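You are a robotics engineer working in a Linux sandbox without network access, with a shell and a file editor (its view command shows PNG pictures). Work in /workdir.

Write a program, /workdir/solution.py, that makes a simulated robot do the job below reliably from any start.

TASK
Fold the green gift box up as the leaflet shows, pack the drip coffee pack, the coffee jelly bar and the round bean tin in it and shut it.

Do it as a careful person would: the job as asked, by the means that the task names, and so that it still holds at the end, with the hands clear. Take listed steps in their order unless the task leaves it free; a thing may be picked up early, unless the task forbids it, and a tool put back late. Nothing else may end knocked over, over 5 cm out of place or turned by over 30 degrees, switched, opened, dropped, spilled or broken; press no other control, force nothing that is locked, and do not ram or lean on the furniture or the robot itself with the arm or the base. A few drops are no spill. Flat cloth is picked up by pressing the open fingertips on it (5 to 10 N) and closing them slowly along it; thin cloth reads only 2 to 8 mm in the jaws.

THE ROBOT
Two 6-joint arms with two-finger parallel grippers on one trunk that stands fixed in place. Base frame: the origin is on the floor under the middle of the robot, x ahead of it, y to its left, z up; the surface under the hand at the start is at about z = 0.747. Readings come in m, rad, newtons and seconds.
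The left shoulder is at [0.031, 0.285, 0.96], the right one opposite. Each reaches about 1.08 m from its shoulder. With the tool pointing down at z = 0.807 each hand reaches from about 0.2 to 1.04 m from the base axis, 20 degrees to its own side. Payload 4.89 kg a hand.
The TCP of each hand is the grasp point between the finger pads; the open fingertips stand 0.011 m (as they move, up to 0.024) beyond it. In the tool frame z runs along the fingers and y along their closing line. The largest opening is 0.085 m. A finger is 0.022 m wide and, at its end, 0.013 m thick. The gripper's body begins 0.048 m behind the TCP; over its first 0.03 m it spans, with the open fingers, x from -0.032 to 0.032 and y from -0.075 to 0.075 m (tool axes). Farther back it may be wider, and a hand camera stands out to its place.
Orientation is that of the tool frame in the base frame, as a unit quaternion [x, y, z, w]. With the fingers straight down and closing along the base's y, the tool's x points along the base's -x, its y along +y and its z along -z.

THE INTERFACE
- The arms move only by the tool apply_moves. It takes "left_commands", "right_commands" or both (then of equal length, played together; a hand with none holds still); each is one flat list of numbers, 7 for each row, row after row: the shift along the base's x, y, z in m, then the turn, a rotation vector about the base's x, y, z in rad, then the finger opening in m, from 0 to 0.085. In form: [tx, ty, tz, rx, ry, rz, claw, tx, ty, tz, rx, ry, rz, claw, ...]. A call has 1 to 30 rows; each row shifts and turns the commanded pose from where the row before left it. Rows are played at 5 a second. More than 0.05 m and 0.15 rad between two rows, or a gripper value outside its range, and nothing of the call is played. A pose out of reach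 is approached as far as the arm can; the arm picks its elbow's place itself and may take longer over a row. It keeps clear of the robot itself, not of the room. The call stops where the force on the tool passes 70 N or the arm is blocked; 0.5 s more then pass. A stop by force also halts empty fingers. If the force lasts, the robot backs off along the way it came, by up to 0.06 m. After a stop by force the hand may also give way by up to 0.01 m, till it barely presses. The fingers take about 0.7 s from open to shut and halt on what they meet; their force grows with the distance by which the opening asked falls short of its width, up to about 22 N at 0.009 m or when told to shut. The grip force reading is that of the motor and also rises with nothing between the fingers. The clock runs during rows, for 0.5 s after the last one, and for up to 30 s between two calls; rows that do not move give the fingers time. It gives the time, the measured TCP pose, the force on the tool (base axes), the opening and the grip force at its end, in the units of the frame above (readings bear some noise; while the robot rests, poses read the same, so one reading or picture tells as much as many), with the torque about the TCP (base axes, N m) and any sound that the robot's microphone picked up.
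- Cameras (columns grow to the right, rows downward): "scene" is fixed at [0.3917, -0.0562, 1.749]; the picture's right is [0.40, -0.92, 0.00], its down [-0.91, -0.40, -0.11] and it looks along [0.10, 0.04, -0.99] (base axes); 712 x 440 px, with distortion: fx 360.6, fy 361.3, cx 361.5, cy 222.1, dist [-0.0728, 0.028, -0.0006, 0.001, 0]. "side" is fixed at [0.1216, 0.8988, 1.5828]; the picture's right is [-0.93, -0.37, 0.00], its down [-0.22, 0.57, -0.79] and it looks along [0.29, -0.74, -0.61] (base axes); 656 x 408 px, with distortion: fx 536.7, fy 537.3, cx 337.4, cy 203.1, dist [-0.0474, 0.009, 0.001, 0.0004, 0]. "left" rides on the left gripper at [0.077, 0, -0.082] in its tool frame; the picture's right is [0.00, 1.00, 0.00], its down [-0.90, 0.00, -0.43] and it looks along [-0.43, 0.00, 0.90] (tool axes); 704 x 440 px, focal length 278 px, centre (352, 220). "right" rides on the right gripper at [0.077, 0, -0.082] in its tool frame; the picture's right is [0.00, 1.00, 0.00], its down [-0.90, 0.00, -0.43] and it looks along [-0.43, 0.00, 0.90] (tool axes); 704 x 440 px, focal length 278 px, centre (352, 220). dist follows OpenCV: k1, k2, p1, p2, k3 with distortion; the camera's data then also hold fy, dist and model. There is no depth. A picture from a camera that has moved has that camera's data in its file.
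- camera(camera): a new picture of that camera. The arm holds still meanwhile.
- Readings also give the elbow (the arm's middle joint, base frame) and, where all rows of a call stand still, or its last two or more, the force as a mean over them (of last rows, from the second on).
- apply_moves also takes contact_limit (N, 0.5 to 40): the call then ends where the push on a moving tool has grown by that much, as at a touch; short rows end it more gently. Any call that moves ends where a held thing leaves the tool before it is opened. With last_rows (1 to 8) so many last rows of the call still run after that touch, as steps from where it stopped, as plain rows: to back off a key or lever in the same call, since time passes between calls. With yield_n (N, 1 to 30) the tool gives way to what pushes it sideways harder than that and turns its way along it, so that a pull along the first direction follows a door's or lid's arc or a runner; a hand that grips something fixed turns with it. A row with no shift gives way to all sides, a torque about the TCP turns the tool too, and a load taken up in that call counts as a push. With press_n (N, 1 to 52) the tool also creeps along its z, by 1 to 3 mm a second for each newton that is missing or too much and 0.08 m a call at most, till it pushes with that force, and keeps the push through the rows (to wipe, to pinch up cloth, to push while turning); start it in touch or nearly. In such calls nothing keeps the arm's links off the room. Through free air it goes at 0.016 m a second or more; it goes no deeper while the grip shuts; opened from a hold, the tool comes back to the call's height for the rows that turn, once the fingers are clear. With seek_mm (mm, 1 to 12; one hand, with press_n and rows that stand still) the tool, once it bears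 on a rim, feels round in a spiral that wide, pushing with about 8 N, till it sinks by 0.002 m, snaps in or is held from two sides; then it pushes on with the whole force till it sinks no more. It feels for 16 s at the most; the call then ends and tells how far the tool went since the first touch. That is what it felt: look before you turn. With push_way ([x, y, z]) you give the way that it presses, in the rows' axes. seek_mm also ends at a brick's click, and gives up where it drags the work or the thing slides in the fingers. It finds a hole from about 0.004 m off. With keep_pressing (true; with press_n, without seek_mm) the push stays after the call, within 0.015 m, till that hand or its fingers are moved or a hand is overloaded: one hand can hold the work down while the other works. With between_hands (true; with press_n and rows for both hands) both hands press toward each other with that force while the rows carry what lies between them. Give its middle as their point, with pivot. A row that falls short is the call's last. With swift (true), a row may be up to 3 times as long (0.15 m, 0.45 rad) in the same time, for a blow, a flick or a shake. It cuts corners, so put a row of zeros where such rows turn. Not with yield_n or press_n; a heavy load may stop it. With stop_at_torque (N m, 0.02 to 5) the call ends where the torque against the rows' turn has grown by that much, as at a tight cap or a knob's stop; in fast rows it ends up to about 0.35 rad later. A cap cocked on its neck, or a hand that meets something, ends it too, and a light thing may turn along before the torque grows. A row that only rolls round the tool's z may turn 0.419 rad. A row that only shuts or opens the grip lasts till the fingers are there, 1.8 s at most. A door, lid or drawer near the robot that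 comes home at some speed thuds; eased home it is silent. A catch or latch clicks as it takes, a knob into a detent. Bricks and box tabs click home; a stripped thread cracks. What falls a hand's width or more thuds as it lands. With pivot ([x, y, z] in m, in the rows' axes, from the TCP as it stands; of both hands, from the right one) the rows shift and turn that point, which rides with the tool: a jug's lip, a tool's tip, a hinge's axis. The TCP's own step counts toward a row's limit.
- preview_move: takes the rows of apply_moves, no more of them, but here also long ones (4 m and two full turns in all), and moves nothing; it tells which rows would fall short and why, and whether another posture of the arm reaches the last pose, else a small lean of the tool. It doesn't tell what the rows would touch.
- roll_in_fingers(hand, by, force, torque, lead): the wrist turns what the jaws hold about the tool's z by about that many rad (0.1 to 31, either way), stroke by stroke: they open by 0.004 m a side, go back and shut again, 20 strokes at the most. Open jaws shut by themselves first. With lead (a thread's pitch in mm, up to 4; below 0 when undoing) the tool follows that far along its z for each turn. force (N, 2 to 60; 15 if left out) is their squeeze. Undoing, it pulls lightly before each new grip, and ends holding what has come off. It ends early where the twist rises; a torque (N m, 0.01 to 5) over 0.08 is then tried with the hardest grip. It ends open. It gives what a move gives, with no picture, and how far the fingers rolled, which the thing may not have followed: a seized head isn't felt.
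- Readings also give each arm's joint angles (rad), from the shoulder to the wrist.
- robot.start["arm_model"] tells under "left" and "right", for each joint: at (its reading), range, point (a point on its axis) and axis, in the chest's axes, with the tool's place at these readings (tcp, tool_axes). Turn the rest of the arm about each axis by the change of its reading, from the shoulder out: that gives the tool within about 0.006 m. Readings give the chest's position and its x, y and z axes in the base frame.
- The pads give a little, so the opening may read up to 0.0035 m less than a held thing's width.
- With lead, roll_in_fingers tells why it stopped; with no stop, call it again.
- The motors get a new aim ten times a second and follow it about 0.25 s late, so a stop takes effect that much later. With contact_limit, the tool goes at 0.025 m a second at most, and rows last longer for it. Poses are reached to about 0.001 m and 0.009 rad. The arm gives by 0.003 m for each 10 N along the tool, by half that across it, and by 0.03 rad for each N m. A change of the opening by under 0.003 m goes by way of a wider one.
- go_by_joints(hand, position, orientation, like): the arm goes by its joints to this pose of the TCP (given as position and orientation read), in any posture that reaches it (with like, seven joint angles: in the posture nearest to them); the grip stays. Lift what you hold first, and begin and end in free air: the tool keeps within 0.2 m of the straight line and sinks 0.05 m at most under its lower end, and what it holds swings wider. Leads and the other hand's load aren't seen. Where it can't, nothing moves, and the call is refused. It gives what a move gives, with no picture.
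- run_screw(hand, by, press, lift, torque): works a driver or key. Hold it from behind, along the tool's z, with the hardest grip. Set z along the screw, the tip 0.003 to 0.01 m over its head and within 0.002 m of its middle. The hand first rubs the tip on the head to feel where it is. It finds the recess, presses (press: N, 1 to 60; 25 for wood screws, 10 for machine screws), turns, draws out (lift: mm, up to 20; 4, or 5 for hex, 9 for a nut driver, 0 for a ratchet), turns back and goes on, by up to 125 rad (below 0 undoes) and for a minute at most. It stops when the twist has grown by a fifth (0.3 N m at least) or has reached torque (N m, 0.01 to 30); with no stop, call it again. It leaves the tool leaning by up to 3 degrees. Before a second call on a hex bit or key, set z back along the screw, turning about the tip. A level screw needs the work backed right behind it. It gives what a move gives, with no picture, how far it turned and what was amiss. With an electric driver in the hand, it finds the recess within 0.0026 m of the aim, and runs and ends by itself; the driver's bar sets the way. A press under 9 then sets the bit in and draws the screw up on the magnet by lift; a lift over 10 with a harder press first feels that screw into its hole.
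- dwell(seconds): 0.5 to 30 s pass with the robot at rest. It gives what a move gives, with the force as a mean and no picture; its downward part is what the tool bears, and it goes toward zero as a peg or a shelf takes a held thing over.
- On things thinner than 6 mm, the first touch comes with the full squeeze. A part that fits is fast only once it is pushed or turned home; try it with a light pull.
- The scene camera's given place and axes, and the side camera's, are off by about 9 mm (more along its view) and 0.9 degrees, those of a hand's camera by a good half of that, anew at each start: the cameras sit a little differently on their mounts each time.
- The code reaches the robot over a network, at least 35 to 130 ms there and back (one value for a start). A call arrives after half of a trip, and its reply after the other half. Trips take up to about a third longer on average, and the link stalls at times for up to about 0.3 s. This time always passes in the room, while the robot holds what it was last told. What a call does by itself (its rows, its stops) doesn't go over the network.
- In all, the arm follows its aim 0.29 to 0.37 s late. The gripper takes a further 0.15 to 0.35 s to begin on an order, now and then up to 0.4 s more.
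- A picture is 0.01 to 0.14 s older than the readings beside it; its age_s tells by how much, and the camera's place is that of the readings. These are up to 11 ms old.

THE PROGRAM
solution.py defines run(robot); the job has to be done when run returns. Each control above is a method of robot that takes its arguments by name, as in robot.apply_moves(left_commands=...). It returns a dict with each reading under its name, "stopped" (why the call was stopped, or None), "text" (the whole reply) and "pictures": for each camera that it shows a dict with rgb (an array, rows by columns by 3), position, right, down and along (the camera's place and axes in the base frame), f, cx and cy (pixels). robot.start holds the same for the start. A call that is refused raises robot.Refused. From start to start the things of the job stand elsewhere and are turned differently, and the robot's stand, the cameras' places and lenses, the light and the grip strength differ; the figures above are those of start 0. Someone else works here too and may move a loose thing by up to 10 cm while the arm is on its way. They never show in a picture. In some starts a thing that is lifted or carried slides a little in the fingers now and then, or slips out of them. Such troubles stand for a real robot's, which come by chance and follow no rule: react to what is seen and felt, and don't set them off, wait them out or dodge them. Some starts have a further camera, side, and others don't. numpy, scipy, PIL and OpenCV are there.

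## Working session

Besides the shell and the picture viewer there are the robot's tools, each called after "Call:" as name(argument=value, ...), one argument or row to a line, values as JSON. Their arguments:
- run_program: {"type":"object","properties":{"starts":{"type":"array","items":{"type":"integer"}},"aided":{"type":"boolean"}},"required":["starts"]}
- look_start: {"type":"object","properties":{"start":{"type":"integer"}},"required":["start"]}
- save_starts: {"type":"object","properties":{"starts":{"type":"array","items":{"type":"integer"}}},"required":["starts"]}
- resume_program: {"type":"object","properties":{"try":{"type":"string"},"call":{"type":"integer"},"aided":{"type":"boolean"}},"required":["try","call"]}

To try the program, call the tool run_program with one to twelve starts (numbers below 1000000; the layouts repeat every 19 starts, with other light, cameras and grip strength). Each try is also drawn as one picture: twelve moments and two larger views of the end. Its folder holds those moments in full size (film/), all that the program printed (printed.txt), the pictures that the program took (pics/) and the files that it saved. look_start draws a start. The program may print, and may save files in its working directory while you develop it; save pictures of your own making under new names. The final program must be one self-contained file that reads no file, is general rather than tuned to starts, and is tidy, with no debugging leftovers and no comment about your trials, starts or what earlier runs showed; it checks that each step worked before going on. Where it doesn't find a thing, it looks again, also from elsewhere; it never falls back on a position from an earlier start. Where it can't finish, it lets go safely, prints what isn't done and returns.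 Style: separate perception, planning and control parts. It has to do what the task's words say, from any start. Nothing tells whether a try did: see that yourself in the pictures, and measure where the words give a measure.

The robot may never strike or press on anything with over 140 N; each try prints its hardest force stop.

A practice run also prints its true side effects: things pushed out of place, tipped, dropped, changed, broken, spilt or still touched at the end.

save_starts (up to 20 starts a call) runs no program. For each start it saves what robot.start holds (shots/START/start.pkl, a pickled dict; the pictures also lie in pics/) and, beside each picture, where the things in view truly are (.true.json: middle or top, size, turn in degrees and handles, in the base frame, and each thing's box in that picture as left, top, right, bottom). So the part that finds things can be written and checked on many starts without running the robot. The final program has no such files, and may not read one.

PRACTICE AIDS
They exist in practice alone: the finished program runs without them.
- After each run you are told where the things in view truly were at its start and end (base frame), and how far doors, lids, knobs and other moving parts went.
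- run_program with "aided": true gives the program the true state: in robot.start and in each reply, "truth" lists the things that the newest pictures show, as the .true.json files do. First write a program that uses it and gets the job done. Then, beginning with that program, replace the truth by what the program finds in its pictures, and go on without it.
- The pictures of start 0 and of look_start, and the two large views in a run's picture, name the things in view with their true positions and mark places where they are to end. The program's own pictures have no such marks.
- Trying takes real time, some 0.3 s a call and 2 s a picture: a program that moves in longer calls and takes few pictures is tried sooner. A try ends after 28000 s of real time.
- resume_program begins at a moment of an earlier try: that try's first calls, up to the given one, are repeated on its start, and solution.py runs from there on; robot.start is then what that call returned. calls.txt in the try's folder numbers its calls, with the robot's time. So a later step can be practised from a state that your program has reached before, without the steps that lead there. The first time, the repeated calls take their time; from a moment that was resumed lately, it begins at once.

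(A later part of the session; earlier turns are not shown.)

```bash
cd /workdir; cat dev/lib1.py dev/lib2.py dev/model.py dev/cam.py dev/reach.py
```

```text
import numpy as np, json
from scipy.spatial.transform import Rotation as R
np.set_printoptions(precision=4,suppress=True,linewidth=200)
A=lambda *a: np.array(a,float)
rad=np.radians
HANDS=('left','right')
TIP=0.024
def unit(v): v=np.array(v,float); return v/np.linalg.norm(v)
def frame(z,x):
    z=unit(z); x=np.array(x,float); x=unit(x-z*(x@z)); return R.from_matrix(np.c_[x,np.cross(z,x),z])
class P:
    def __init__(s,tip,rot,w=0.0): s.tip=np.array(tip,float); s.rot=rot; s.w=w
    @property
    def tcp(s): return s.tip-s.rot.apply([0,0,TIP])
    def sh(s,d,w=None): return P(s.tip+np.array(d),s.rot,s.w if w is None else w)
    def turn(s,rv,about=None):
        r=R.from_rotvec(rv); c=s.tip if about is None else np.array(about)
        return P(c+r.apply(s.tip-c),r*s.rot,s.w)
def mix(a,b,t):
    return P(a.tip+(b.tip-a.tip)*t,R.from_rotvec((b.rot*a.rot.inv()).as_rotvec()*t)*a.rot,b.w)
class Bot:
    def __init__(s,robot):
        s.robot=robot; s.r=robot.start; s.cmd={h:s.meas(h) for h in HANDS}; s.verbose=False
        for h in HANDS: s.cmd[h].w=0.0 if s.cmd[h].w<0.004 else min(0.085,s.cmd[h].w)
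        s.truth={}; s.note(s.r)
    def note(s,r):
        for t in r.get('truth',[]) or []: s.truth[t['name'].replace('green gift box ','').replace('green gift box','floor')]=t
    def meas(s,h):
        rot=R.from_quat(s.r[h+'_orientation']); return P(np.array(s.r[h+'_position'])+rot.apply([0,0,TIP]),rot,s.r[h+'_width'])
    def force(s,h): return np.array(s.r[h+'_force'])
    def move(s,left=None,right=None,v=0.22,om=0.7,hold=0,**kw):
        paths={h:(p if isinstance(p,list) else [p]) for h,p in zip(HANDS,(left,right)) if p is not None}
        m=max(len(p) for p in paths.values()); seq={h:[s.cmd[h]] for h in paths}
        for i in range(m):
            n=1
            for h,p in paths.items():
                a=seq[h][-1]; b=p[min(i,len(p)-1)]; ang=(b.rot*a.rot.inv()).magnitude()
                n=max(n,int(np.ceil(max((np.linalg.norm(b.tip-a.tip)+ang*TIP*(v>0.15))/(v*0.2),ang/(om*0.2))-1e-6)))
            for h,p in paths.items():
                a=seq[h][-1]; b=p[min(i,len(p)-1)]
                seq[h]+= [mix(a,b,(k+1)/n) for k in range(n)]
        for h in seq: seq[h]+=[seq[h][-1]]*hold
        N=len(next(iter(seq.values())))-1
        for k in range(0,N,30):
            args={}
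            for h,q in seq.items():
                q=q[k:k+31]
                args[h+'_commands']=[float(x) for a,b in zip(q,q[1:]) for x in [*(b.tcp-a.tcp),*(b.rot*a.rot.inv()).as_rotvec(),b.w]]
            s.r=s.robot.apply_moves(**args,**kw); s.note(s.r)
            for h,q in seq.items(): s.cmd[h]=q[min(k+30,N)]
            if s.r['stopped'] or 'press_n' in kw or 'out of reach' in s.r['text']:
                for h in seq:
                    w=s.cmd[h].w; s.cmd[h]=s.meas(h); s.cmd[h].w=w
            if s.r['stopped']:
                if 'as much as was asked' not in s.r['stopped']: print('STOP',s.r['stopped'])
                break
        for l in s.r['text'].split('\n'):
            if l.split(':')[0].split('_')[0] not in('t','left','right','chest position','chest axes','stops so far') and 'joints allow' not in l and 'as much as was asked' not in l: print('   >>',l[:300])
        if 'out of reach' in s.r['text']: raise SystemExit('reach')
        return s.r['stopped']
    def cam(s,c):
        r=s.robot.camera(camera=c); s.note(r); return r['pictures'][c]
    def show(s,tag,names=(),hands=HANDS):
        f=s.truth.get('floor',{})
        ab=lambda n:''.join(w[0] for w in n.split()) if ' ' in n else n
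        print(f"{tag} {s.r['t']:.0f}",' '.join(f"{h[0].upper()} e{((s.meas(h).tip-s.cmd[h].tip)*1000).round().astype(int)} F{s.force(h).round().astype(int)}" for h in hands),'y',f.get('yaw'),f.get('tilt'),' '.join(f"{ab(n)}={s.truth[n]['now']:.0f}" for n in names if n in s.truth))
class Box:
    def __init__(s,c,ang): s.c=A(c[0],c[1],0.747); s.R=R.from_rotvec([0,0,ang]); s.ang=ang
    def p(s,u,v,z): return s.c+s.R.apply([u,v,z])
    def d(s,u,v,z): return s.R.apply([u,v,z])
    def P(s,tip,z=(0,0,-1),x=(-1,0,0),w=0.0): return P(s.p(*tip),s.R*frame(z,x),w)
def truebox(b):
    f=b.truth['floor']; ang=rad(f['yaw']+90)
    for n in('tuck flap','lid'):
        if n in b.truth and abs(b.truth[n]['now'])<1 and abs(b.truth.get('back wall',{'now':0})['now'])<1:
            d=np.array(b.truth[n]['centre'])-f['centre']; ang=np.arctan2(d[1],d[0]); break
    return Box(f['centre'],ang)
import builtins
_log=open('log.txt' if not __import__('os').path.exists('NOTES.md') else '/tmp/log.txt','a')
def print(*a): builtins.print(*a,file=_log,flush=True)
exec(open('/workdir/dev/lib1.py').read())
deg=np.degrees
def ext(w): return float(np.interp(w,[0,0.02,0.04,0.06,0.085],[0.024,0.024,0.0225,0.019,0.011]))
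def Rv(ax,d): return R.from_rotvec(unit(ax)*rad(d))
U,V,Z=A(1,0,0),A(0,1,0),A(0,0,1)
SG={'left':1,'right':-1}; OTHER={'left':'right','right':'left'}
def pad(B,pt,rot,w,side=None):
    """pose with the inner bottom edge of the finger on side (box dir) at pt (box coords); rot in box frame"""
    r=B.R*rot; p=B.p(*pt)
    if side is not None:
        y=r.apply([0,1,0]); p=p-y*np.sign(y@B.d(*side))*w/2
    return P(p+r.apply([0,0,TIP-ext(w)]),r,w)
def hold(b,B,h,pt,rot,f=15,w=0.0):
    H=pad(B,pt,rot,w)
    b.move(**{h:[H.sh([0,0,0.1]),H.sh([0,0,0.002])]})
    b.move(**{h:b.cmd[h]},hold=7,press_n=f,push_way=[0,0,-1],keep_pressing=True)
def snap(b,*c):
    for x in c: b.cam(x)
def loc(B,p): return B.R.inv().apply(p-B.c)
D=frame((0,0,-1),(-1,0,0))
def go(b,h,p,**k): return b.move(**{h:p},**k)
def sync(b,h):
    w=b.cmd[h].w; b.cmd[h]=b.meas(h); b.cmd[h].w=w
def hold(b,B,h,pt,rot,f=15,w=0.0,up=0.1):
    H=pad(B,pt,rot,w)
    go(b,h,[H.sh([0,0,up]),H.sh([0,0,0.012])]); go(b,h,H.sh([0,0,0.002]),v=0.05)
    go(b,h,b.cmd[h],hold=5,press_n=f,push_way=[0,0,-1],keep_pressing=True)
def release(b,h,up=0.025):
    go(b,h,b.cmd[h].sh([0,0,up]),hold=1); sync(b,h)
def arcpt(hinge,d,r,t): return A(*hinge)-A(*d)*r*np.cos(rad(t))+Z*r*np.sin(rad(t))
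def touch_edge(b,B,h,edge,d,rot,gap=0.004,up=0.08):
    d=A(*d); p=A(*edge)-d*(0.011+gap)
    go(b,h,[pad(B,p+Z*up,rot,0),pad(B,p+Z*0.012,rot,0)]); go(b,h,pad(B,p+Z*0.003,rot,0),v=0.05)
    go(b,h,b.cmd[h],hold=5,press_n=4); z0=loc(B,b.meas(h).tip)
    go(b,h,b.cmd[h].sh([0,0,-0.0007]),hold=5,press_n=7,push_way=list(B.d(*d))); print('down',z0,'edge',loc(B,b.meas(h).tip),b.force(h))
    return b.cmd[h]
def edge_arc(B,st,d,L,pts):
    d=A(*d); return [st.sh(B.d(*(d*(L-r*np.cos(rad(t)))+Z*r*np.sin(rad(t))))) for t,r in pts]
def two_stage(B,st,d,L):
    s1=edge_arc(B,st,d,L,[(0,L-0.0012),(8,L-0.0015),(18,L-0.002),(30,L-0.002),(42,L-0.002)])
    rel=edge_arc(B,st,d,L,[(42,L+0.008),(20,L+0.008),(2,L+0.004)])
    s2=edge_arc(B,st,d,L,[(2,L-0.0015),(12,L-0.002),(24,L-0.003),(36,L-0.003),(48,L-0.004),(58,L-0.006)])
    return s1,rel,s2
def jump(b,h,p):
    b.r=b.robot.go_by_joints(hand=h,position=list(map(float,p.tcp)),orientation=list(map(float,p.rot.as_quat())),like=list(b.r[h+'_joint angles'])); b.note(b.r)
    b.cmd[h]=P(p.tip,p.rot,b.cmd[h].w)
def dwell(b,t):
    b.r=b.robot.dwell(seconds=t); b.note(b.r)
exec(open('/workdir/dev/lib2.py').read().replace("_log=open('log.txt','a')",""))
import builtins; print=builtins.print
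import cv2
def mir(p,su=1,sv=1): return [(u*su,v*sv) for u,v in p]
def sym(p): return p+mir(p,1,-1)[::-1]
EAR=[(.058,.0885),(.058,.135),(.061,.1385),(.103,.1385),(.1185,.113),(.1185,.0885)]
WING=[(.1225,.0825),(.125,.096),(.134,.110),(.148,.122),(.166,.134),(.206,.134),(.227,.0825)]
PAN={'floor':(None,None,None,sym([(-.056,.0905),(.056,.0905)])),
 'front':('floor',(-.056,0),(0,1),sym([(-.056,.0885),(-.1195,.0885),(-.1195,.011),(-.111,.007),(-.1085,0)])),
 'back':('floor',(.056,0),(0,-1),sym([(.056,.0885),(.12,.0885)])),
 'lid':('back',(.12,0),(0,-1),sym([(.12,.0825),(.23,.0825)])),
 'tuck':('lid',(.23,0),(0,-1),sym([(.23,.076),(.267,.076),(.277,.073),(.284,.066),(.2865,.056)]))}
for n,s in(('L',1),('R',-1)):
    PAN[n+'fe']=('front',(0,s*.0885),(s,0),mir(EAR,-1,s)); PAN[n+'be']=('back',(0,s*.0885),(s,0),mir(EAR,1,s))
    PAN[n+'wing']=('lid',(0,s*.0825),(s,0),mir(WING,1,s))
    PAN[n+'out']=('floor',(0,s*.0905),(s,0),mir([(-.0545,.0905),(.0545,.0905),(.0545,.1545),(-.0545,.1545)],1,s))
    PAN[n+'top']=(n+'out',(0,s*.1545),(s,0),mir([(-.052,.1545),(.052,.1545),(.052,.1595),(-.052,.1595)],1,s))
    PAN[n+'in']=(n+'top',(0,s*.1595),(s,0),mir([(-.052,.1595),(.052,.1595),(.0505,.2205),(-.0505,.2205)],1,s))
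def frames(ang):
    F={}
    for n,(par,pt,ax,poly) in PAN.items():
        if par is None: F[n]=(np.eye(3),A(0,0,.00075)); continue
        r=Rv((*ax,0),ang.get(n,0)).as_matrix(); p=A(*pt,0); M,t=F[par]
        F[n]=(M@r,M@(p-r@p)+t)
    return F
def _samples(poly,st=.003):
    poly=np.array(poly); lo,hi=poly.min(0),poly.max(0)
    g=[(u,v) for u in np.arange(lo[0],hi[0],st) for v in np.arange(lo[1],hi[1],st) if cv2.pointPolygonTest(np.float32(poly*1000),(u*1000,v*1000),False)>0]
    for a,b in zip(poly,np.roll(poly,-1,0)): g+=[tuple(a+(b-a)*t) for t in np.linspace(0,1,int(np.linalg.norm(b-a)/.002)+2)]
    return np.c_[np.array(g),np.zeros(len(g))]
SAMP={n:_samples(p[3]) for n,p in PAN.items()}
def hand_boxes(w):
    e=TIP-ext(w); B={}
    for s,n in((1,'+'),(-1,'-')):
        y=lambda a,b: sorted((s*a,s*b))
        B['tip'+n]=((-.011,.011),y(w/2,w/2+.0065),(e,e+.038)); B['fin'+n]=((-.011,.011),y(w/2,w/2+.013),(e+.007,e+.044))
        B['knu'+n]=((-.014,.014),y(w/2,min(.075,w/2+.031)),(e+.044,.075))
    B['link']=((-.0195,.0195),(-.075,.075),(.061,.1)) ; B['body']=((-.037,.037),(-.045,.045),(.085,.3))
    B['cam']=((.037,.095),(-.025,.025),(.095,.16)); B['box']=((-.06,-.037),(-.03,.03),(.105,.16))
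    return B
def clear(p,ang,thr=.004,skip=()):
    """p in box frame (origin at table). returns {panel:(part,mm)}"""
    F=frames(ang); out={}; Rm=p.rot.as_matrix(); HB=hand_boxes(p.w)
    for n,(M,t) in F.items():
        if n in skip: continue
        q=(SAMP[n]@M.T+t-p.tip)@Rm; q[:,2]*=-1
        for k,b in HB.items():
            b=np.array(b); d=np.maximum(b[:,0]-q,q-b[:,1]); sd=(np.linalg.norm(np.maximum(d,0),axis=1)+np.minimum(d.max(1),0)).min()-.00075
            if sd<thr and not(k[:3] in('tip','fin') and n in out and out[n][1]<=sd*1000) and (n not in out or sd*1000<out[n][1]): out[n]=(k,round(sd*1000,1))
    for k,b in HB.items():
        c=A(*[(x,y,-l) for x in b[0] for y in b[1] for l in b[2]])@Rm.T+p.tip
        if c[:,2].min()<thr and ('table' not in out or c[:,2].min()*1000<out['table'][1]): out['table']=(k,round(c[:,2].min()*1000,1))
    return ' '.join(f'{n}:{k}{d:+}' for n,(k,d) in out.items())
B0=Box((0,0),0); B0.c=A(0,0,0)
def minclear(p,ang,skip=()):
    F=frames(ang); Rm=p.rot.as_matrix(); HB=hand_boxes(p.w); best=1
    q=np.vstack([SAMP[n]@M.T+t for n,(M,t) in F.items() if n not in skip]); q=(q[np.linalg.norm(q-p.tip,axis=1)<.2]-p.tip)@Rm; q[:,2]*=-1
    for k,b in HB.items():
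        b=np.array(b); d=np.maximum(b[:,0]-q,q-b[:,1]); best=min(best,(np.linalg.norm(np.maximum(d,0),axis=1)+np.minimum(d.max(1),0)).min()-.00075)
        c=A(*[(x,y,-l) for x in b[0] for y in b[1] for l in b[2]])@Rm.T+p.tip; best=min(best,c[:,2].min())
    return best
def ori(s,out,fwd,roll): return Rv(V,-fwd)*Rv(U,-s*out)*Rv(Z,-s*roll)*D
import json,numpy as np,cv2
from PIL import Image
def load(p):
    c=json.load(open(p.replace('.png','.json')))
    c={k:(np.array(v) if isinstance(v,list) else v) for k,v in c.items()}
    c['rgb']=np.array(Image.open(p).convert('RGB')); return c
def ray(c,u,v):
    return c['right']*(u-c['cx'])/c['f']+c['down']*(v-c['cy'])/c.get('fy',c['f'])+c['along']
def onz(c,u,v,z=0.747):
    d=ray(c,u,v); return c['position']+d*(z-c['position'][2])/d[2]
import numpy as np
def reach(h,tcp,rot):
    """returns (shoulder-wrist distance [max .815], joint5, joint6)"""
    M=rot.as_matrix(); p=np.array(tcp,float); x,z=M[:,0].copy(),M[:,2].copy()
    if h=='left':
        m=np.array([1,-1,1]); p=p*m; x=x*m; z=z*m
    W=p-0.242*z-np.array([0.06,-0.42,0.96]); r=np.hypot(W[0],W[1])
    q1=np.arctan2(W[1],W[0])-np.arcsin(0.134/r); n=np.array([-np.sin(q1),np.cos(q1),0]); e=np.array([np.cos(q1),np.sin(q1),0])
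    a5=np.cross(z,n); a5/=np.linalg.norm(a5)   # outward for tool down
    w1=W-0.1*a5; d=np.hypot(w1@e,w1[2])
    q5=np.arccos(z@n); q6=np.arctan2(np.cross(-a5,x)@z,-a5@x)
    return round(d,3),round(q5,2),round(q6,2)
```

```bash
cd /workdir; cat dev/steps.py dev/steps2.py
```

```text
exec(open('/workdir/dev/lib2.py').read())
def resync(b,h): sync(b,h); jump(b,h,b.cmd[h])
def release(b,h,up=0.03):
    go(b,h,b.cmd[h].sh([0,0,up])); resync(b,h)
def tb(b):
    snap(b,'scene'); f=b.truth['floor']; ang=rad(f['yaw']+90)
    for n1,n2 in(('left wall top','right wall top'),('left outer wall','right outer wall')):
        if n1 in b.truth and n2 in b.truth:
            d=np.array(b.truth[n1]['pivot'])-b.truth[n2]['pivot']; a=np.arctan2(-d[0],d[1])
            if abs(a-ang)<rad(0.7): ang=a; break
    return Box(f['centre'],ang)
def ang(b,n): return b.truth[n]['now']
def edge_lift(b,h,edge,d,L,rot,N,top=0.044,ff=1.4):
    for i in range(5):
        B=tb(b); a=sum(ang(b,n) for n in N); print('angle',a)
        if a>13: return B
        d=A(*d); st=touch_edge(b,B,h,edge,d,rot,up=0.05 if i else 0.1)
        arc=[st.sh(B.d(*(d*ff*(L-np.sqrt(L*L-z*z))+Z*z))) for z in np.arange(0.0055,top+1e-6,0.0055)]
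        go(b,h,arc,hold=7,press_n=8,push_way=list(B.d(*d))); b.show('lift',N,[h])
        go(b,h,pad(B,A(*edge)-d*0.025+Z*0.05,rot,0)); resync(b,h)
    raise SystemExit('lift failed')
def front(b):
    N=['front wall','back wall','lid']
    B=tb(b); h='left'; o='right'; s=1; v0=0.035
    go(b,h,pad(B,(-0.135,v0+0.1,0.2),D,0))
    hold(b,B,o,(0.035,v0-0.01,0.006),Rv(V,15)*Rv(U,30)*D,f=22)
    B=edge_lift(b,h,(-0.12,v0,0),U,0.062,D,N[:1])
    at=lambda r,t: pad(B,arcpt((-0.056,v0,0),U,r,t)-U*0.011,D,0)
    go(b,h,[at(0.072,4),at(0.064,4)]+[at(r,t) for r,t in((0.057,12),(0.057,25),(0.057,38),(0.055,52),(0.048,68),(0.045,85),(0.045,100))],v=0.1,hold=8); b.show('up',N)
    assert ang(b,'front wall')>80
    go(b,h,b.cmd[h].sh(B.d(-0.03,0,0.06))); resync(b,h); b.show('free',N)
    base=Rv(U,-s*30)*frame((0,0,-1),(0,-s,0))
    def flip(phi,psi,w=0.0,r0=0.03):
        f=rad(phi); r=0.112+0.002*min(1,phi/30)
        c=A(0.056-r*np.cos(f),v0,r*np.sin(f)+0.00075); rr=Rv(V,phi+psi-90)
        return pad(B,c+rr.apply([0,0,r0-0.00075]),rr*base,w)
    go(b,h,[flip(0,70,0.06,0.09),flip(0,70,0.06,0.03)])
    go(b,h,flip(0,70),hold=3); b.show('pinch',N); assert b.r['left_width']>0.0008
    go(b,h,flip(0,90))
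    release(b,o)
    go(b,o,b.cmd[o].sh(B.d(0,-0.15,0.1)))
    hold(b,B,o,(0.215,-0.055,0.0095),Rv(V,12)*Rv(U,45)*frame((0,0,-1),V))
    go(b,h,[flip(p,max(90-p,0)) for p in (10,20,30,45,60,75,90,105,120,130,136)],v=0.15); dwell(b,9); snap(b,'scene'); b.show('flip',N+['right front ear','right outer wall'])
    go(b,h,[flip(p,0) for p in (120,105,90)]); b.show('back',N)
    release(b,o); go(b,o,b.cmd[o].sh(B.d(0,-0.2,0.1)))
    go(b,h,[flip(p,90-p) for p in (75,60,45,30,15,0)],v=0.15); snap(b,'scene'); b.show('back',N)
    go(b,h,[flip(0,p) for p in (105,120,136.5)],v=0.1); dwell(b,9); b.show('over',N)
    go(b,h,[flip(0,p) for p in (120,105,90)],v=0.1)
    go(b,h,flip(0,90,0.05),hold=2)
    go(b,h,flip(0,90,0.05,0.14)); snap(b,'scene'); b.show('free',N)
def ear_path(B,s,e,th,top=130,z=0.02,r=0.034):
    """e=-1 front, +1 back; th wall angle"""
    t=rad(th); n=A(-e*np.sin(t),0,np.cos(t)); out=[]
    for om in (-18,0,22,45,67,90,110,top):
        w=rad(om); nrm=-n*np.cos(w)+V*s*np.sin(w)
        c=A(e*(0.056+z/np.tan(t)),s*0.0885,z); dirn=A(-e*np.sin(w),s*np.cos(w),0)
        m=unit(nrm*A(1,1,0)); dirn=np.cross(Z,m); dirn*=np.sign(dirn@A(-e*np.sin(w),s*np.cos(w),0))
        sup=0.011*abs(m[0])+0.0065*abs(m[1])+0.00075
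        if om<0: out.append(pad(B,A(e*(0.056+0.062*np.cos(t)+0.022),s*(0.0885+r),z),D,0))
        else: out.append(pad(B,c+dirn*r+m*sup,D,0))
    return out
def ears(b,h):
    s=SG[h]; o=OTHER[h]; B=tb(b); N=['front wall','back wall',h+' front ear',h+' back ear',h+' lid wing']
    go(b,h,pad(B,(-0.05,s*0.25,0.2),D,0))
    go(b,o,pad(B,(0,-s*0.1,0.18),Rv(U,s*35)*D,0))
    hold(b,B,o,(-0.005,-s*0.03,0.0055),Rv(V,-5)*Rv(U,s*35)*D)
    for e,nm in((-1,'front wall'),(1,'back wall')):
        p=ear_path(B,s,e,ang(b,nm)); k=len(p)
        p=[q.turn(B.d(*(U*-s*rad(l))),None) for q,l in zip(p,np.linspace(45 if e>0 else 15,15,k))]
        go(b,h,[p[0].sh(B.d(0,s*0.06,0.1)),p[0].sh(B.d(0,s*0.04,0.01)),p[0]])
        go(b,h,p[1:],v=0.1); dwell(b,5); snap(b,'scene'); b.show('ear',N)
        go(b,h,[p[-2],p[-3],p[-4].sh(B.d(0,s*0.01,0.01)),p[-4].sh(B.d(-e*0.02,s*0.06,0.08))]); b.show('free',N,[h])
def raise_side(b,h):
    s=SG[h]; B=tb(b); N=['front wall','back wall']+[h+x for x in(' front ear',' back ear',' outer wall',' wall top',' inner wall')]
    d=-V*s; rot=frame((0,0,-1),d); L=0.063
    B=edge_lift(b,h,(0,s*0.222,0),d,L,rot,N[-3:])
    def at(r,t,l):
        rr=Rv(U,-s*l)*rot; return pad(B,arcpt((0,s*0.0905,0),d,r,t)-rr.apply([0.011,0,0]),rr,0)
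    go(b,h,[at(0.15,8,25),at(0.14,3.5,25),at(0.125,4,25),at(0.112,12,28),at(0.10,18,34),at(0.085,18,40),at(0.078,28,42),at(0.072,42,42)],v=0.1); b.show('mid',N,[h])
    go(b,h,[at(0.055,60,40),at(0.047,75,35),at(0.047,91,30)],v=0.1); dwell(b,5); snap(b,'scene'); b.show('up',N,[h])
    go(b,h,[at(0.047,70,35),at(0.06,45,42),at(0.14,20,42)]); resync(b,h); b.show('free',N,[h])
def roll(b,h,w=0.03,u=-0.008):
    s=SG[h]; B=tb(b); N=['front wall','back wall']+[h+x for x in(' front ear',' back ear',' outer wall',' wall top',' inner wall')]
    def at(g,w=w,dv=0,dz=0):
        a=min((w-0.006)/2/np.cos(rad(g/2)),0.044); l=90-g/2
        return pad(B,A(u,s*(0.0915+dv),0.066-a+dz),Rv(U,-s*min(l,55))*D,w,V*s)
    go(b,h,[at(70,dv=0.1,dz=0.04),at(70,dv=0.07,dz=-0.01)])
    go(b,h,[at(70,dv=0.03,dz=-0.004),at(70)],v=0.08); snap(b,'scene'); b.show('g70',N,[h])
    go(b,h,[at(90),at(110)],v=0.08); b.show('g110',N,[h])
    go(b,h,[at(130),at(150)],v=0.08); snap(b,'scene'); b.show('g150',N,[h])
    G=pad(B,(u,s*0.0885,0.022),D,0.016)
    go(b,h,G,v=0.03,hold=2); b.show('near',N,[h]); print(b.r[h+'_width'])
    go(b,h,pad(B,(u,s*0.088,0.022),D,0),hold=4); snap(b,'scene',OTHER[h]); b.show('shut',N,[h]); print(b.r[h+'_width'])
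exec(open('/workdir/dev/steps.py').read())
FING=A(*[(sx*0.011,sy*y,-l) for sx in(-1,1) for sy in(-1,1) for y,l in((0.0065,0),(0.013,0.008),(0.013,0.04))])
def support(rot,m): return float((rot.apply(FING)@-m).max())
def pinch_pose(B,h,psi=80,w=0.0,r=0.03,v=0.035,lean=30):
    s=SG[h]; rr=Rv(V,psi-90); base=Rv(U,-s*lean)*frame((0,0,-1),(0,-s,0))
    return pad(B,A(-0.056,s*v,0.00075)+rr.apply([0,0,r]),rr*base,w)
def grab_front(b,h,psi=80):
    B=tb(b)
    go(b,h,[pinch_pose(B,h,psi,0.04,0.15),pinch_pose(B,h,psi,0.04,0.08)]); go(b,h,pinch_pose(B,h,psi,0.04),v=0.1)
    go(b,h,pinch_pose(B,h,psi),hold=3); assert b.r[h+'_width']>0.0008
def let_front(b,h):
    p=b.cmd[h]; go(b,h,p.sh([0,0,0],0.04),hold=2); go(b,h,[p.sh([0,0,0.07],0.04),p.sh([0,SG[h]*0.12,0.15],0.04)])
def ear_pose(B,s,e,th,om,rot,hh=0.02,r=0.036):
    t=rad(th); w=rad(om); a=A(e*np.cos(t),0,np.sin(t)); n=A(-e*np.sin(t),0,np.cos(t))
    d=s*V*np.cos(w)+n*np.sin(w); m=-n*np.cos(w)+s*V*np.sin(w)
    return pad(B,A(e*0.056,s*0.0885,0.00075)+a*hh+d*r+m*(support(rot,m)+0.00075),rot,0)
def ears(b,h):
    s=SG[h]; B=tb(b); N=['front wall','back wall',h+' front ear',h+' back ear',h+' lid wing']
    go(b,h,pad(B,(-0.05,s*0.22,0.2),D,0))
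    for e,nm in((-1,'front wall'),(1,'back wall')):
        oms=(-25,0,22,45,67,90,112,135); th=ang(b,nm)
        leans=(15,)*8 if e<0 else (45,45,42,38,32,26,20,15)
        p=[ear_pose(B,s,e,th,om,Rv(U,-s*l)*D) for om,l in zip(oms,leans)]
        go(b,h,[p[0].sh(B.d(0,s*0.06,0.1)),p[0].sh(B.d(0,s*0.04,0.01)),p[0]])
        go(b,h,p[1:5],v=0.1); snap(b,'scene'); b.show('mid',N,[h])
        go(b,h,p[5:],v=0.1); dwell(b,7); snap(b,'scene'); b.show('ear',N,[h])
        go(b,h,[p[-2],p[-3],p[-4].sh(B.d(0,s*0.01,0.01)),p[-4].sh(B.d(-e*0.02,s*0.06,0.08))]); b.show('free',N,[h])
def raise_side(b,h):
    s=SG[h]; o=OTHER[h]; B=tb(b); N=['front wall','back wall']+[h+x for x in(' front ear',' back ear',' outer wall',' wall top',' inner wall')]
    d=-V*s; rot=frame((0,0,-1),d); held=b.cmd[o]
    def at(r,t,l):
        rr=Rv(U,-s*l)*rot; return pad(B,arcpt((0,s*0.0905,0),d,r,t)-rr.apply([0.011,0,0]),rr,0)
    go(b,h,[at(0.2,35,45),at(0.16,5,45)])
    go(b,o,held.turn(B.d(*U)*s*rad(7),B.p(0,-s*0.0905,0)),v=0.1); snap(b,'scene'); b.show('tilt',N,[h])
    go(b,h,[at(0.14,6,45),at(0.12,8,45)],v=0.1)
    go(b,o,held,v=0.1); b.show('under',N,[h])
    go(b,h,[at(0.10,13,45),at(0.085,18,45),at(0.078,28,45),at(0.072,42,42)],v=0.1); b.show('mid',N,[h])
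    go(b,h,[at(0.055,60,40),at(0.047,75,35),at(0.047,91,30)],v=0.1); dwell(b,5); snap(b,'scene'); b.show('up',N,[h])
    go(b,h,[at(0.047,70,35),at(0.06,45,42),at(0.14,20,42)]); b.show('free',N,[h])
def raise_side(b,h):
    s=SG[h]; o=OTHER[h]; B=tb(b); N=['front wall','back wall']+[h+x for x in(' front ear',' back ear',' outer wall',' wall top',' inner wall')]
    d=-V*s; rot=frame((0,0,-1),d); held=b.cmd[o]
    def at(r,t,l):
        rr=Rv(U,-s*l)*rot; return pad(B,arcpt((0,s*0.0905,0),d,r,t)-rr.apply([0.011,0,0]),rr,0)
    go(b,h,[at(0.2,35,45),at(0.16,7,45)])
    go(b,o,held.turn(B.d(*U)*s*rad(8),B.p(0,-s*0.0905,0)),v=0.1); b.show('tilt',N,[h])
    go(b,h,[at(0.14,8,45),at(0.12,10,45)],v=0.1)
    go(b,o,held,v=0.1); b.show('under',N,[h])
    go(b,h,[at(0.10,14,45),at(0.085,20,45),at(0.078,28,45),at(0.072,42,42)],v=0.1); b.show('mid',N,[h])
    go(b,h,[at(0.055,60,40),at(0.047,75,35),at(0.047,91,30)],v=0.1); dwell(b,5); snap(b,'scene'); b.show('up',N,[h])
    go(b,h,[at(0.047,70,35),at(0.06,45,42),at(0.14,20,42)]); b.show('free',N,[h])
def roll(b,h,u=-0.008):
    s=SG[h]; B=tb(b); N=['front wall','back wall']+[h+x for x in(' front ear',' back ear',' outer wall',' wall top',' inner wall')]
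    at=lambda v,z,w=0.042: pad(B,A(u,s*v,z),D,w,-V*s)
    go(b,h,[at(0.24,0.12),at(0.205,0.085)])
    go(b,h,[at(0.18,0.085),at(0.145,0.105),at(0.11,0.115)],v=0.08); b.show('a',N,[h])
    go(b,h,[at(0.085,0.112),at(0.065,0.098),at(0.055,0.08)],v=0.08); b.show('b',N,[h])
    go(b,h,[at(0.055,0.06)],v=0.05); snap(b,'scene'); b.show('c',N,[h])
    go(b,h,[at(0.058,0.045,0.036)],v=0.05); b.show('d',N,[h])
    go(b,h,[at(0.064,0.03,0.029)],v=0.05); snap(b,'scene',OTHER[h]); b.show('e',N,[h])
    go(b,h,[at(0.072,0.02,0.02)],v=0.03,hold=2); b.show('f',N,[h]); print(b.r[h+'_width'])
    go(b,h,[at(0.082,0.02,0.01),at(0.088,0.02,0)],v=0.03,hold=4); snap(b,'scene',OTHER[h]); b.show('shut',N,[h]); print(b.r[h+'_width'])
def square(b,h,w=0.068,lean=12):
    s=SG[h]; B=tb(b); N=['front wall','back wall','lid',h+' front ear',h+' back ear',h+' lid wing']
    rot=Rv(U,-s*lean)*frame((0,0,-1),s*V)
    at=lambda u,z: pad(B,(u,s*0.093,z),rot,w)
    go(b,h,[pad(B,(-0.02,s*0.17,0.22),D,w),at(0,0.2),at(0.02,0.1),at(0.033,0.078)]); go(b,h,at(0.033,0.069),v=0.05)
    go(b,h,b.cmd[h],hold=5,press_n=4); snap(b,'scene'); b.show('on',N,[h]); print(loc(B,b.meas(h).tip))
    for i in range(3):
        go(b,h,b.cmd[h].sh(B.d(-0.012,0,0)),v=0.02,hold=3,press_n=5,push_way=[0,0,-1]); b.show('drag',N,[h]); print(loc(B,b.meas(h).tip),b.r[h+'_moment'])
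    go(b,h,b.cmd[h],hold=8,press_n=12,push_way=[0,0,-1],keep_pressing=True); snap(b,'scene',OTHER[h]); b.show('held',N,[h]); print(loc(B,b.meas(h).tip),b.r[h+'_moment'])
def ori(s,out,fwd,roll): return Rv(V,-fwd)*Rv(U,-s*out)*Rv(Z,-s*roll)*D
def ears(b,h):
    s=SG[h]; B=tb(b); N=['front wall','back wall',h+' front ear',h+' back ear',h+' lid wing']
    go(b,h,pad(B,(-0.05,s*0.22,0.2),D,0))
    for e,nm in((-1,'front wall'),(1,'back wall')):
        th=ang(b,nm)
        if e<0: p=[ear_pose(B,s,e,th,om,ori(s,15,0,0),0.024) for om in(-25,0,22,45,67,90,112,135)]
        else: p=[ear_pose(B,s,e,th,om,ori(s,o,f,r),hh) for om,o,f,r,hh in((-15,43,0,90,.04),(0,40,0,90,.034),(22,40,5,75,.026),(45,38,12,50,.022),(67,32,20,25,.022),(90,25,25,5,.022),(112,18,25,0,.022),(135,15,25,0,.022))]
        go(b,h,[p[0].sh(B.d(0,s*0.07,0.09)),p[0].sh(B.d(0,s*0.045,0.015)),p[0]])
        go(b,h,p[1:5],v=0.1); b.show('mid',N,[h])
        go(b,h,p[5:],v=0.1); dwell(b,7); b.show('ear',N,[h])
        go(b,h,[p[-2],p[-3],p[-3].sh(B.d(0,s*0.02,0.005)),p[-3].sh(B.d(-0.02,s*0.06,0.07))]); snap(b,'scene'); b.show('free',N,[h])
def roll(b,h,u=-0.006):
    s=SG[h]; B=tb(b); N=['front wall','back wall']+[h+x for x in(' front ear',' back ear',' outer wall',' wall top',' inner wall',' lid wing')]
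    at=lambda v,z,w=0.042: pad(B,A(u,s*v,z),ori(s,0,8,0),w,-V*s)
    go(b,h,[at(0.24,0.14),at(0.205,0.085)])
    go(b,h,[at(0.18,0.085),at(0.145,0.105),at(0.11,0.115),at(0.085,0.112),at(0.065,0.098),at(0.055,0.08),at(0.055,0.06)],v=0.08); snap(b,'scene'); b.show('c',N,[h])
    go(b,h,[at(0.058,0.045,0.036)],v=0.05); b.show('d',N,[h])
    go(b,h,[at(0.064,0.03,0.029)],v=0.05); b.show('e',N,[h])
    go(b,h,[at(0.072,0.018,0.02)],v=0.03,hold=2); b.show('f',N,[h]); print(b.r[h+'_width'])
    go(b,h,[at(0.080,0.014,0.012)],v=0.03,hold=2); b.show('g',N,[h]); print(b.r[h+'_width'])
    go(b,h,[at(0.084,0.014,0.008)],v=0.03,hold=3); snap(b,OTHER[h]); b.show('h',N,[h]); print(b.r[h+'_width'])
    go(b,h,[at(0.0865,0.014,0.003)],v=0.03,hold=3); snap(b,'scene',OTHER[h]); b.show('shut',N,[h]); print(b.r[h+'_width'])
    go(b,h,at(0.074,0.014,0.03),hold=2); go(b,h,[at(0.074,0.09,0.03),at(0.15,0.17,0.03)]); snap(b,'scene',h); b.show('end',N,[h])
def clear_up(b,h): go(b,h,b.cmd[h].sh([0,SG[h]*0.03,0.11]))
```

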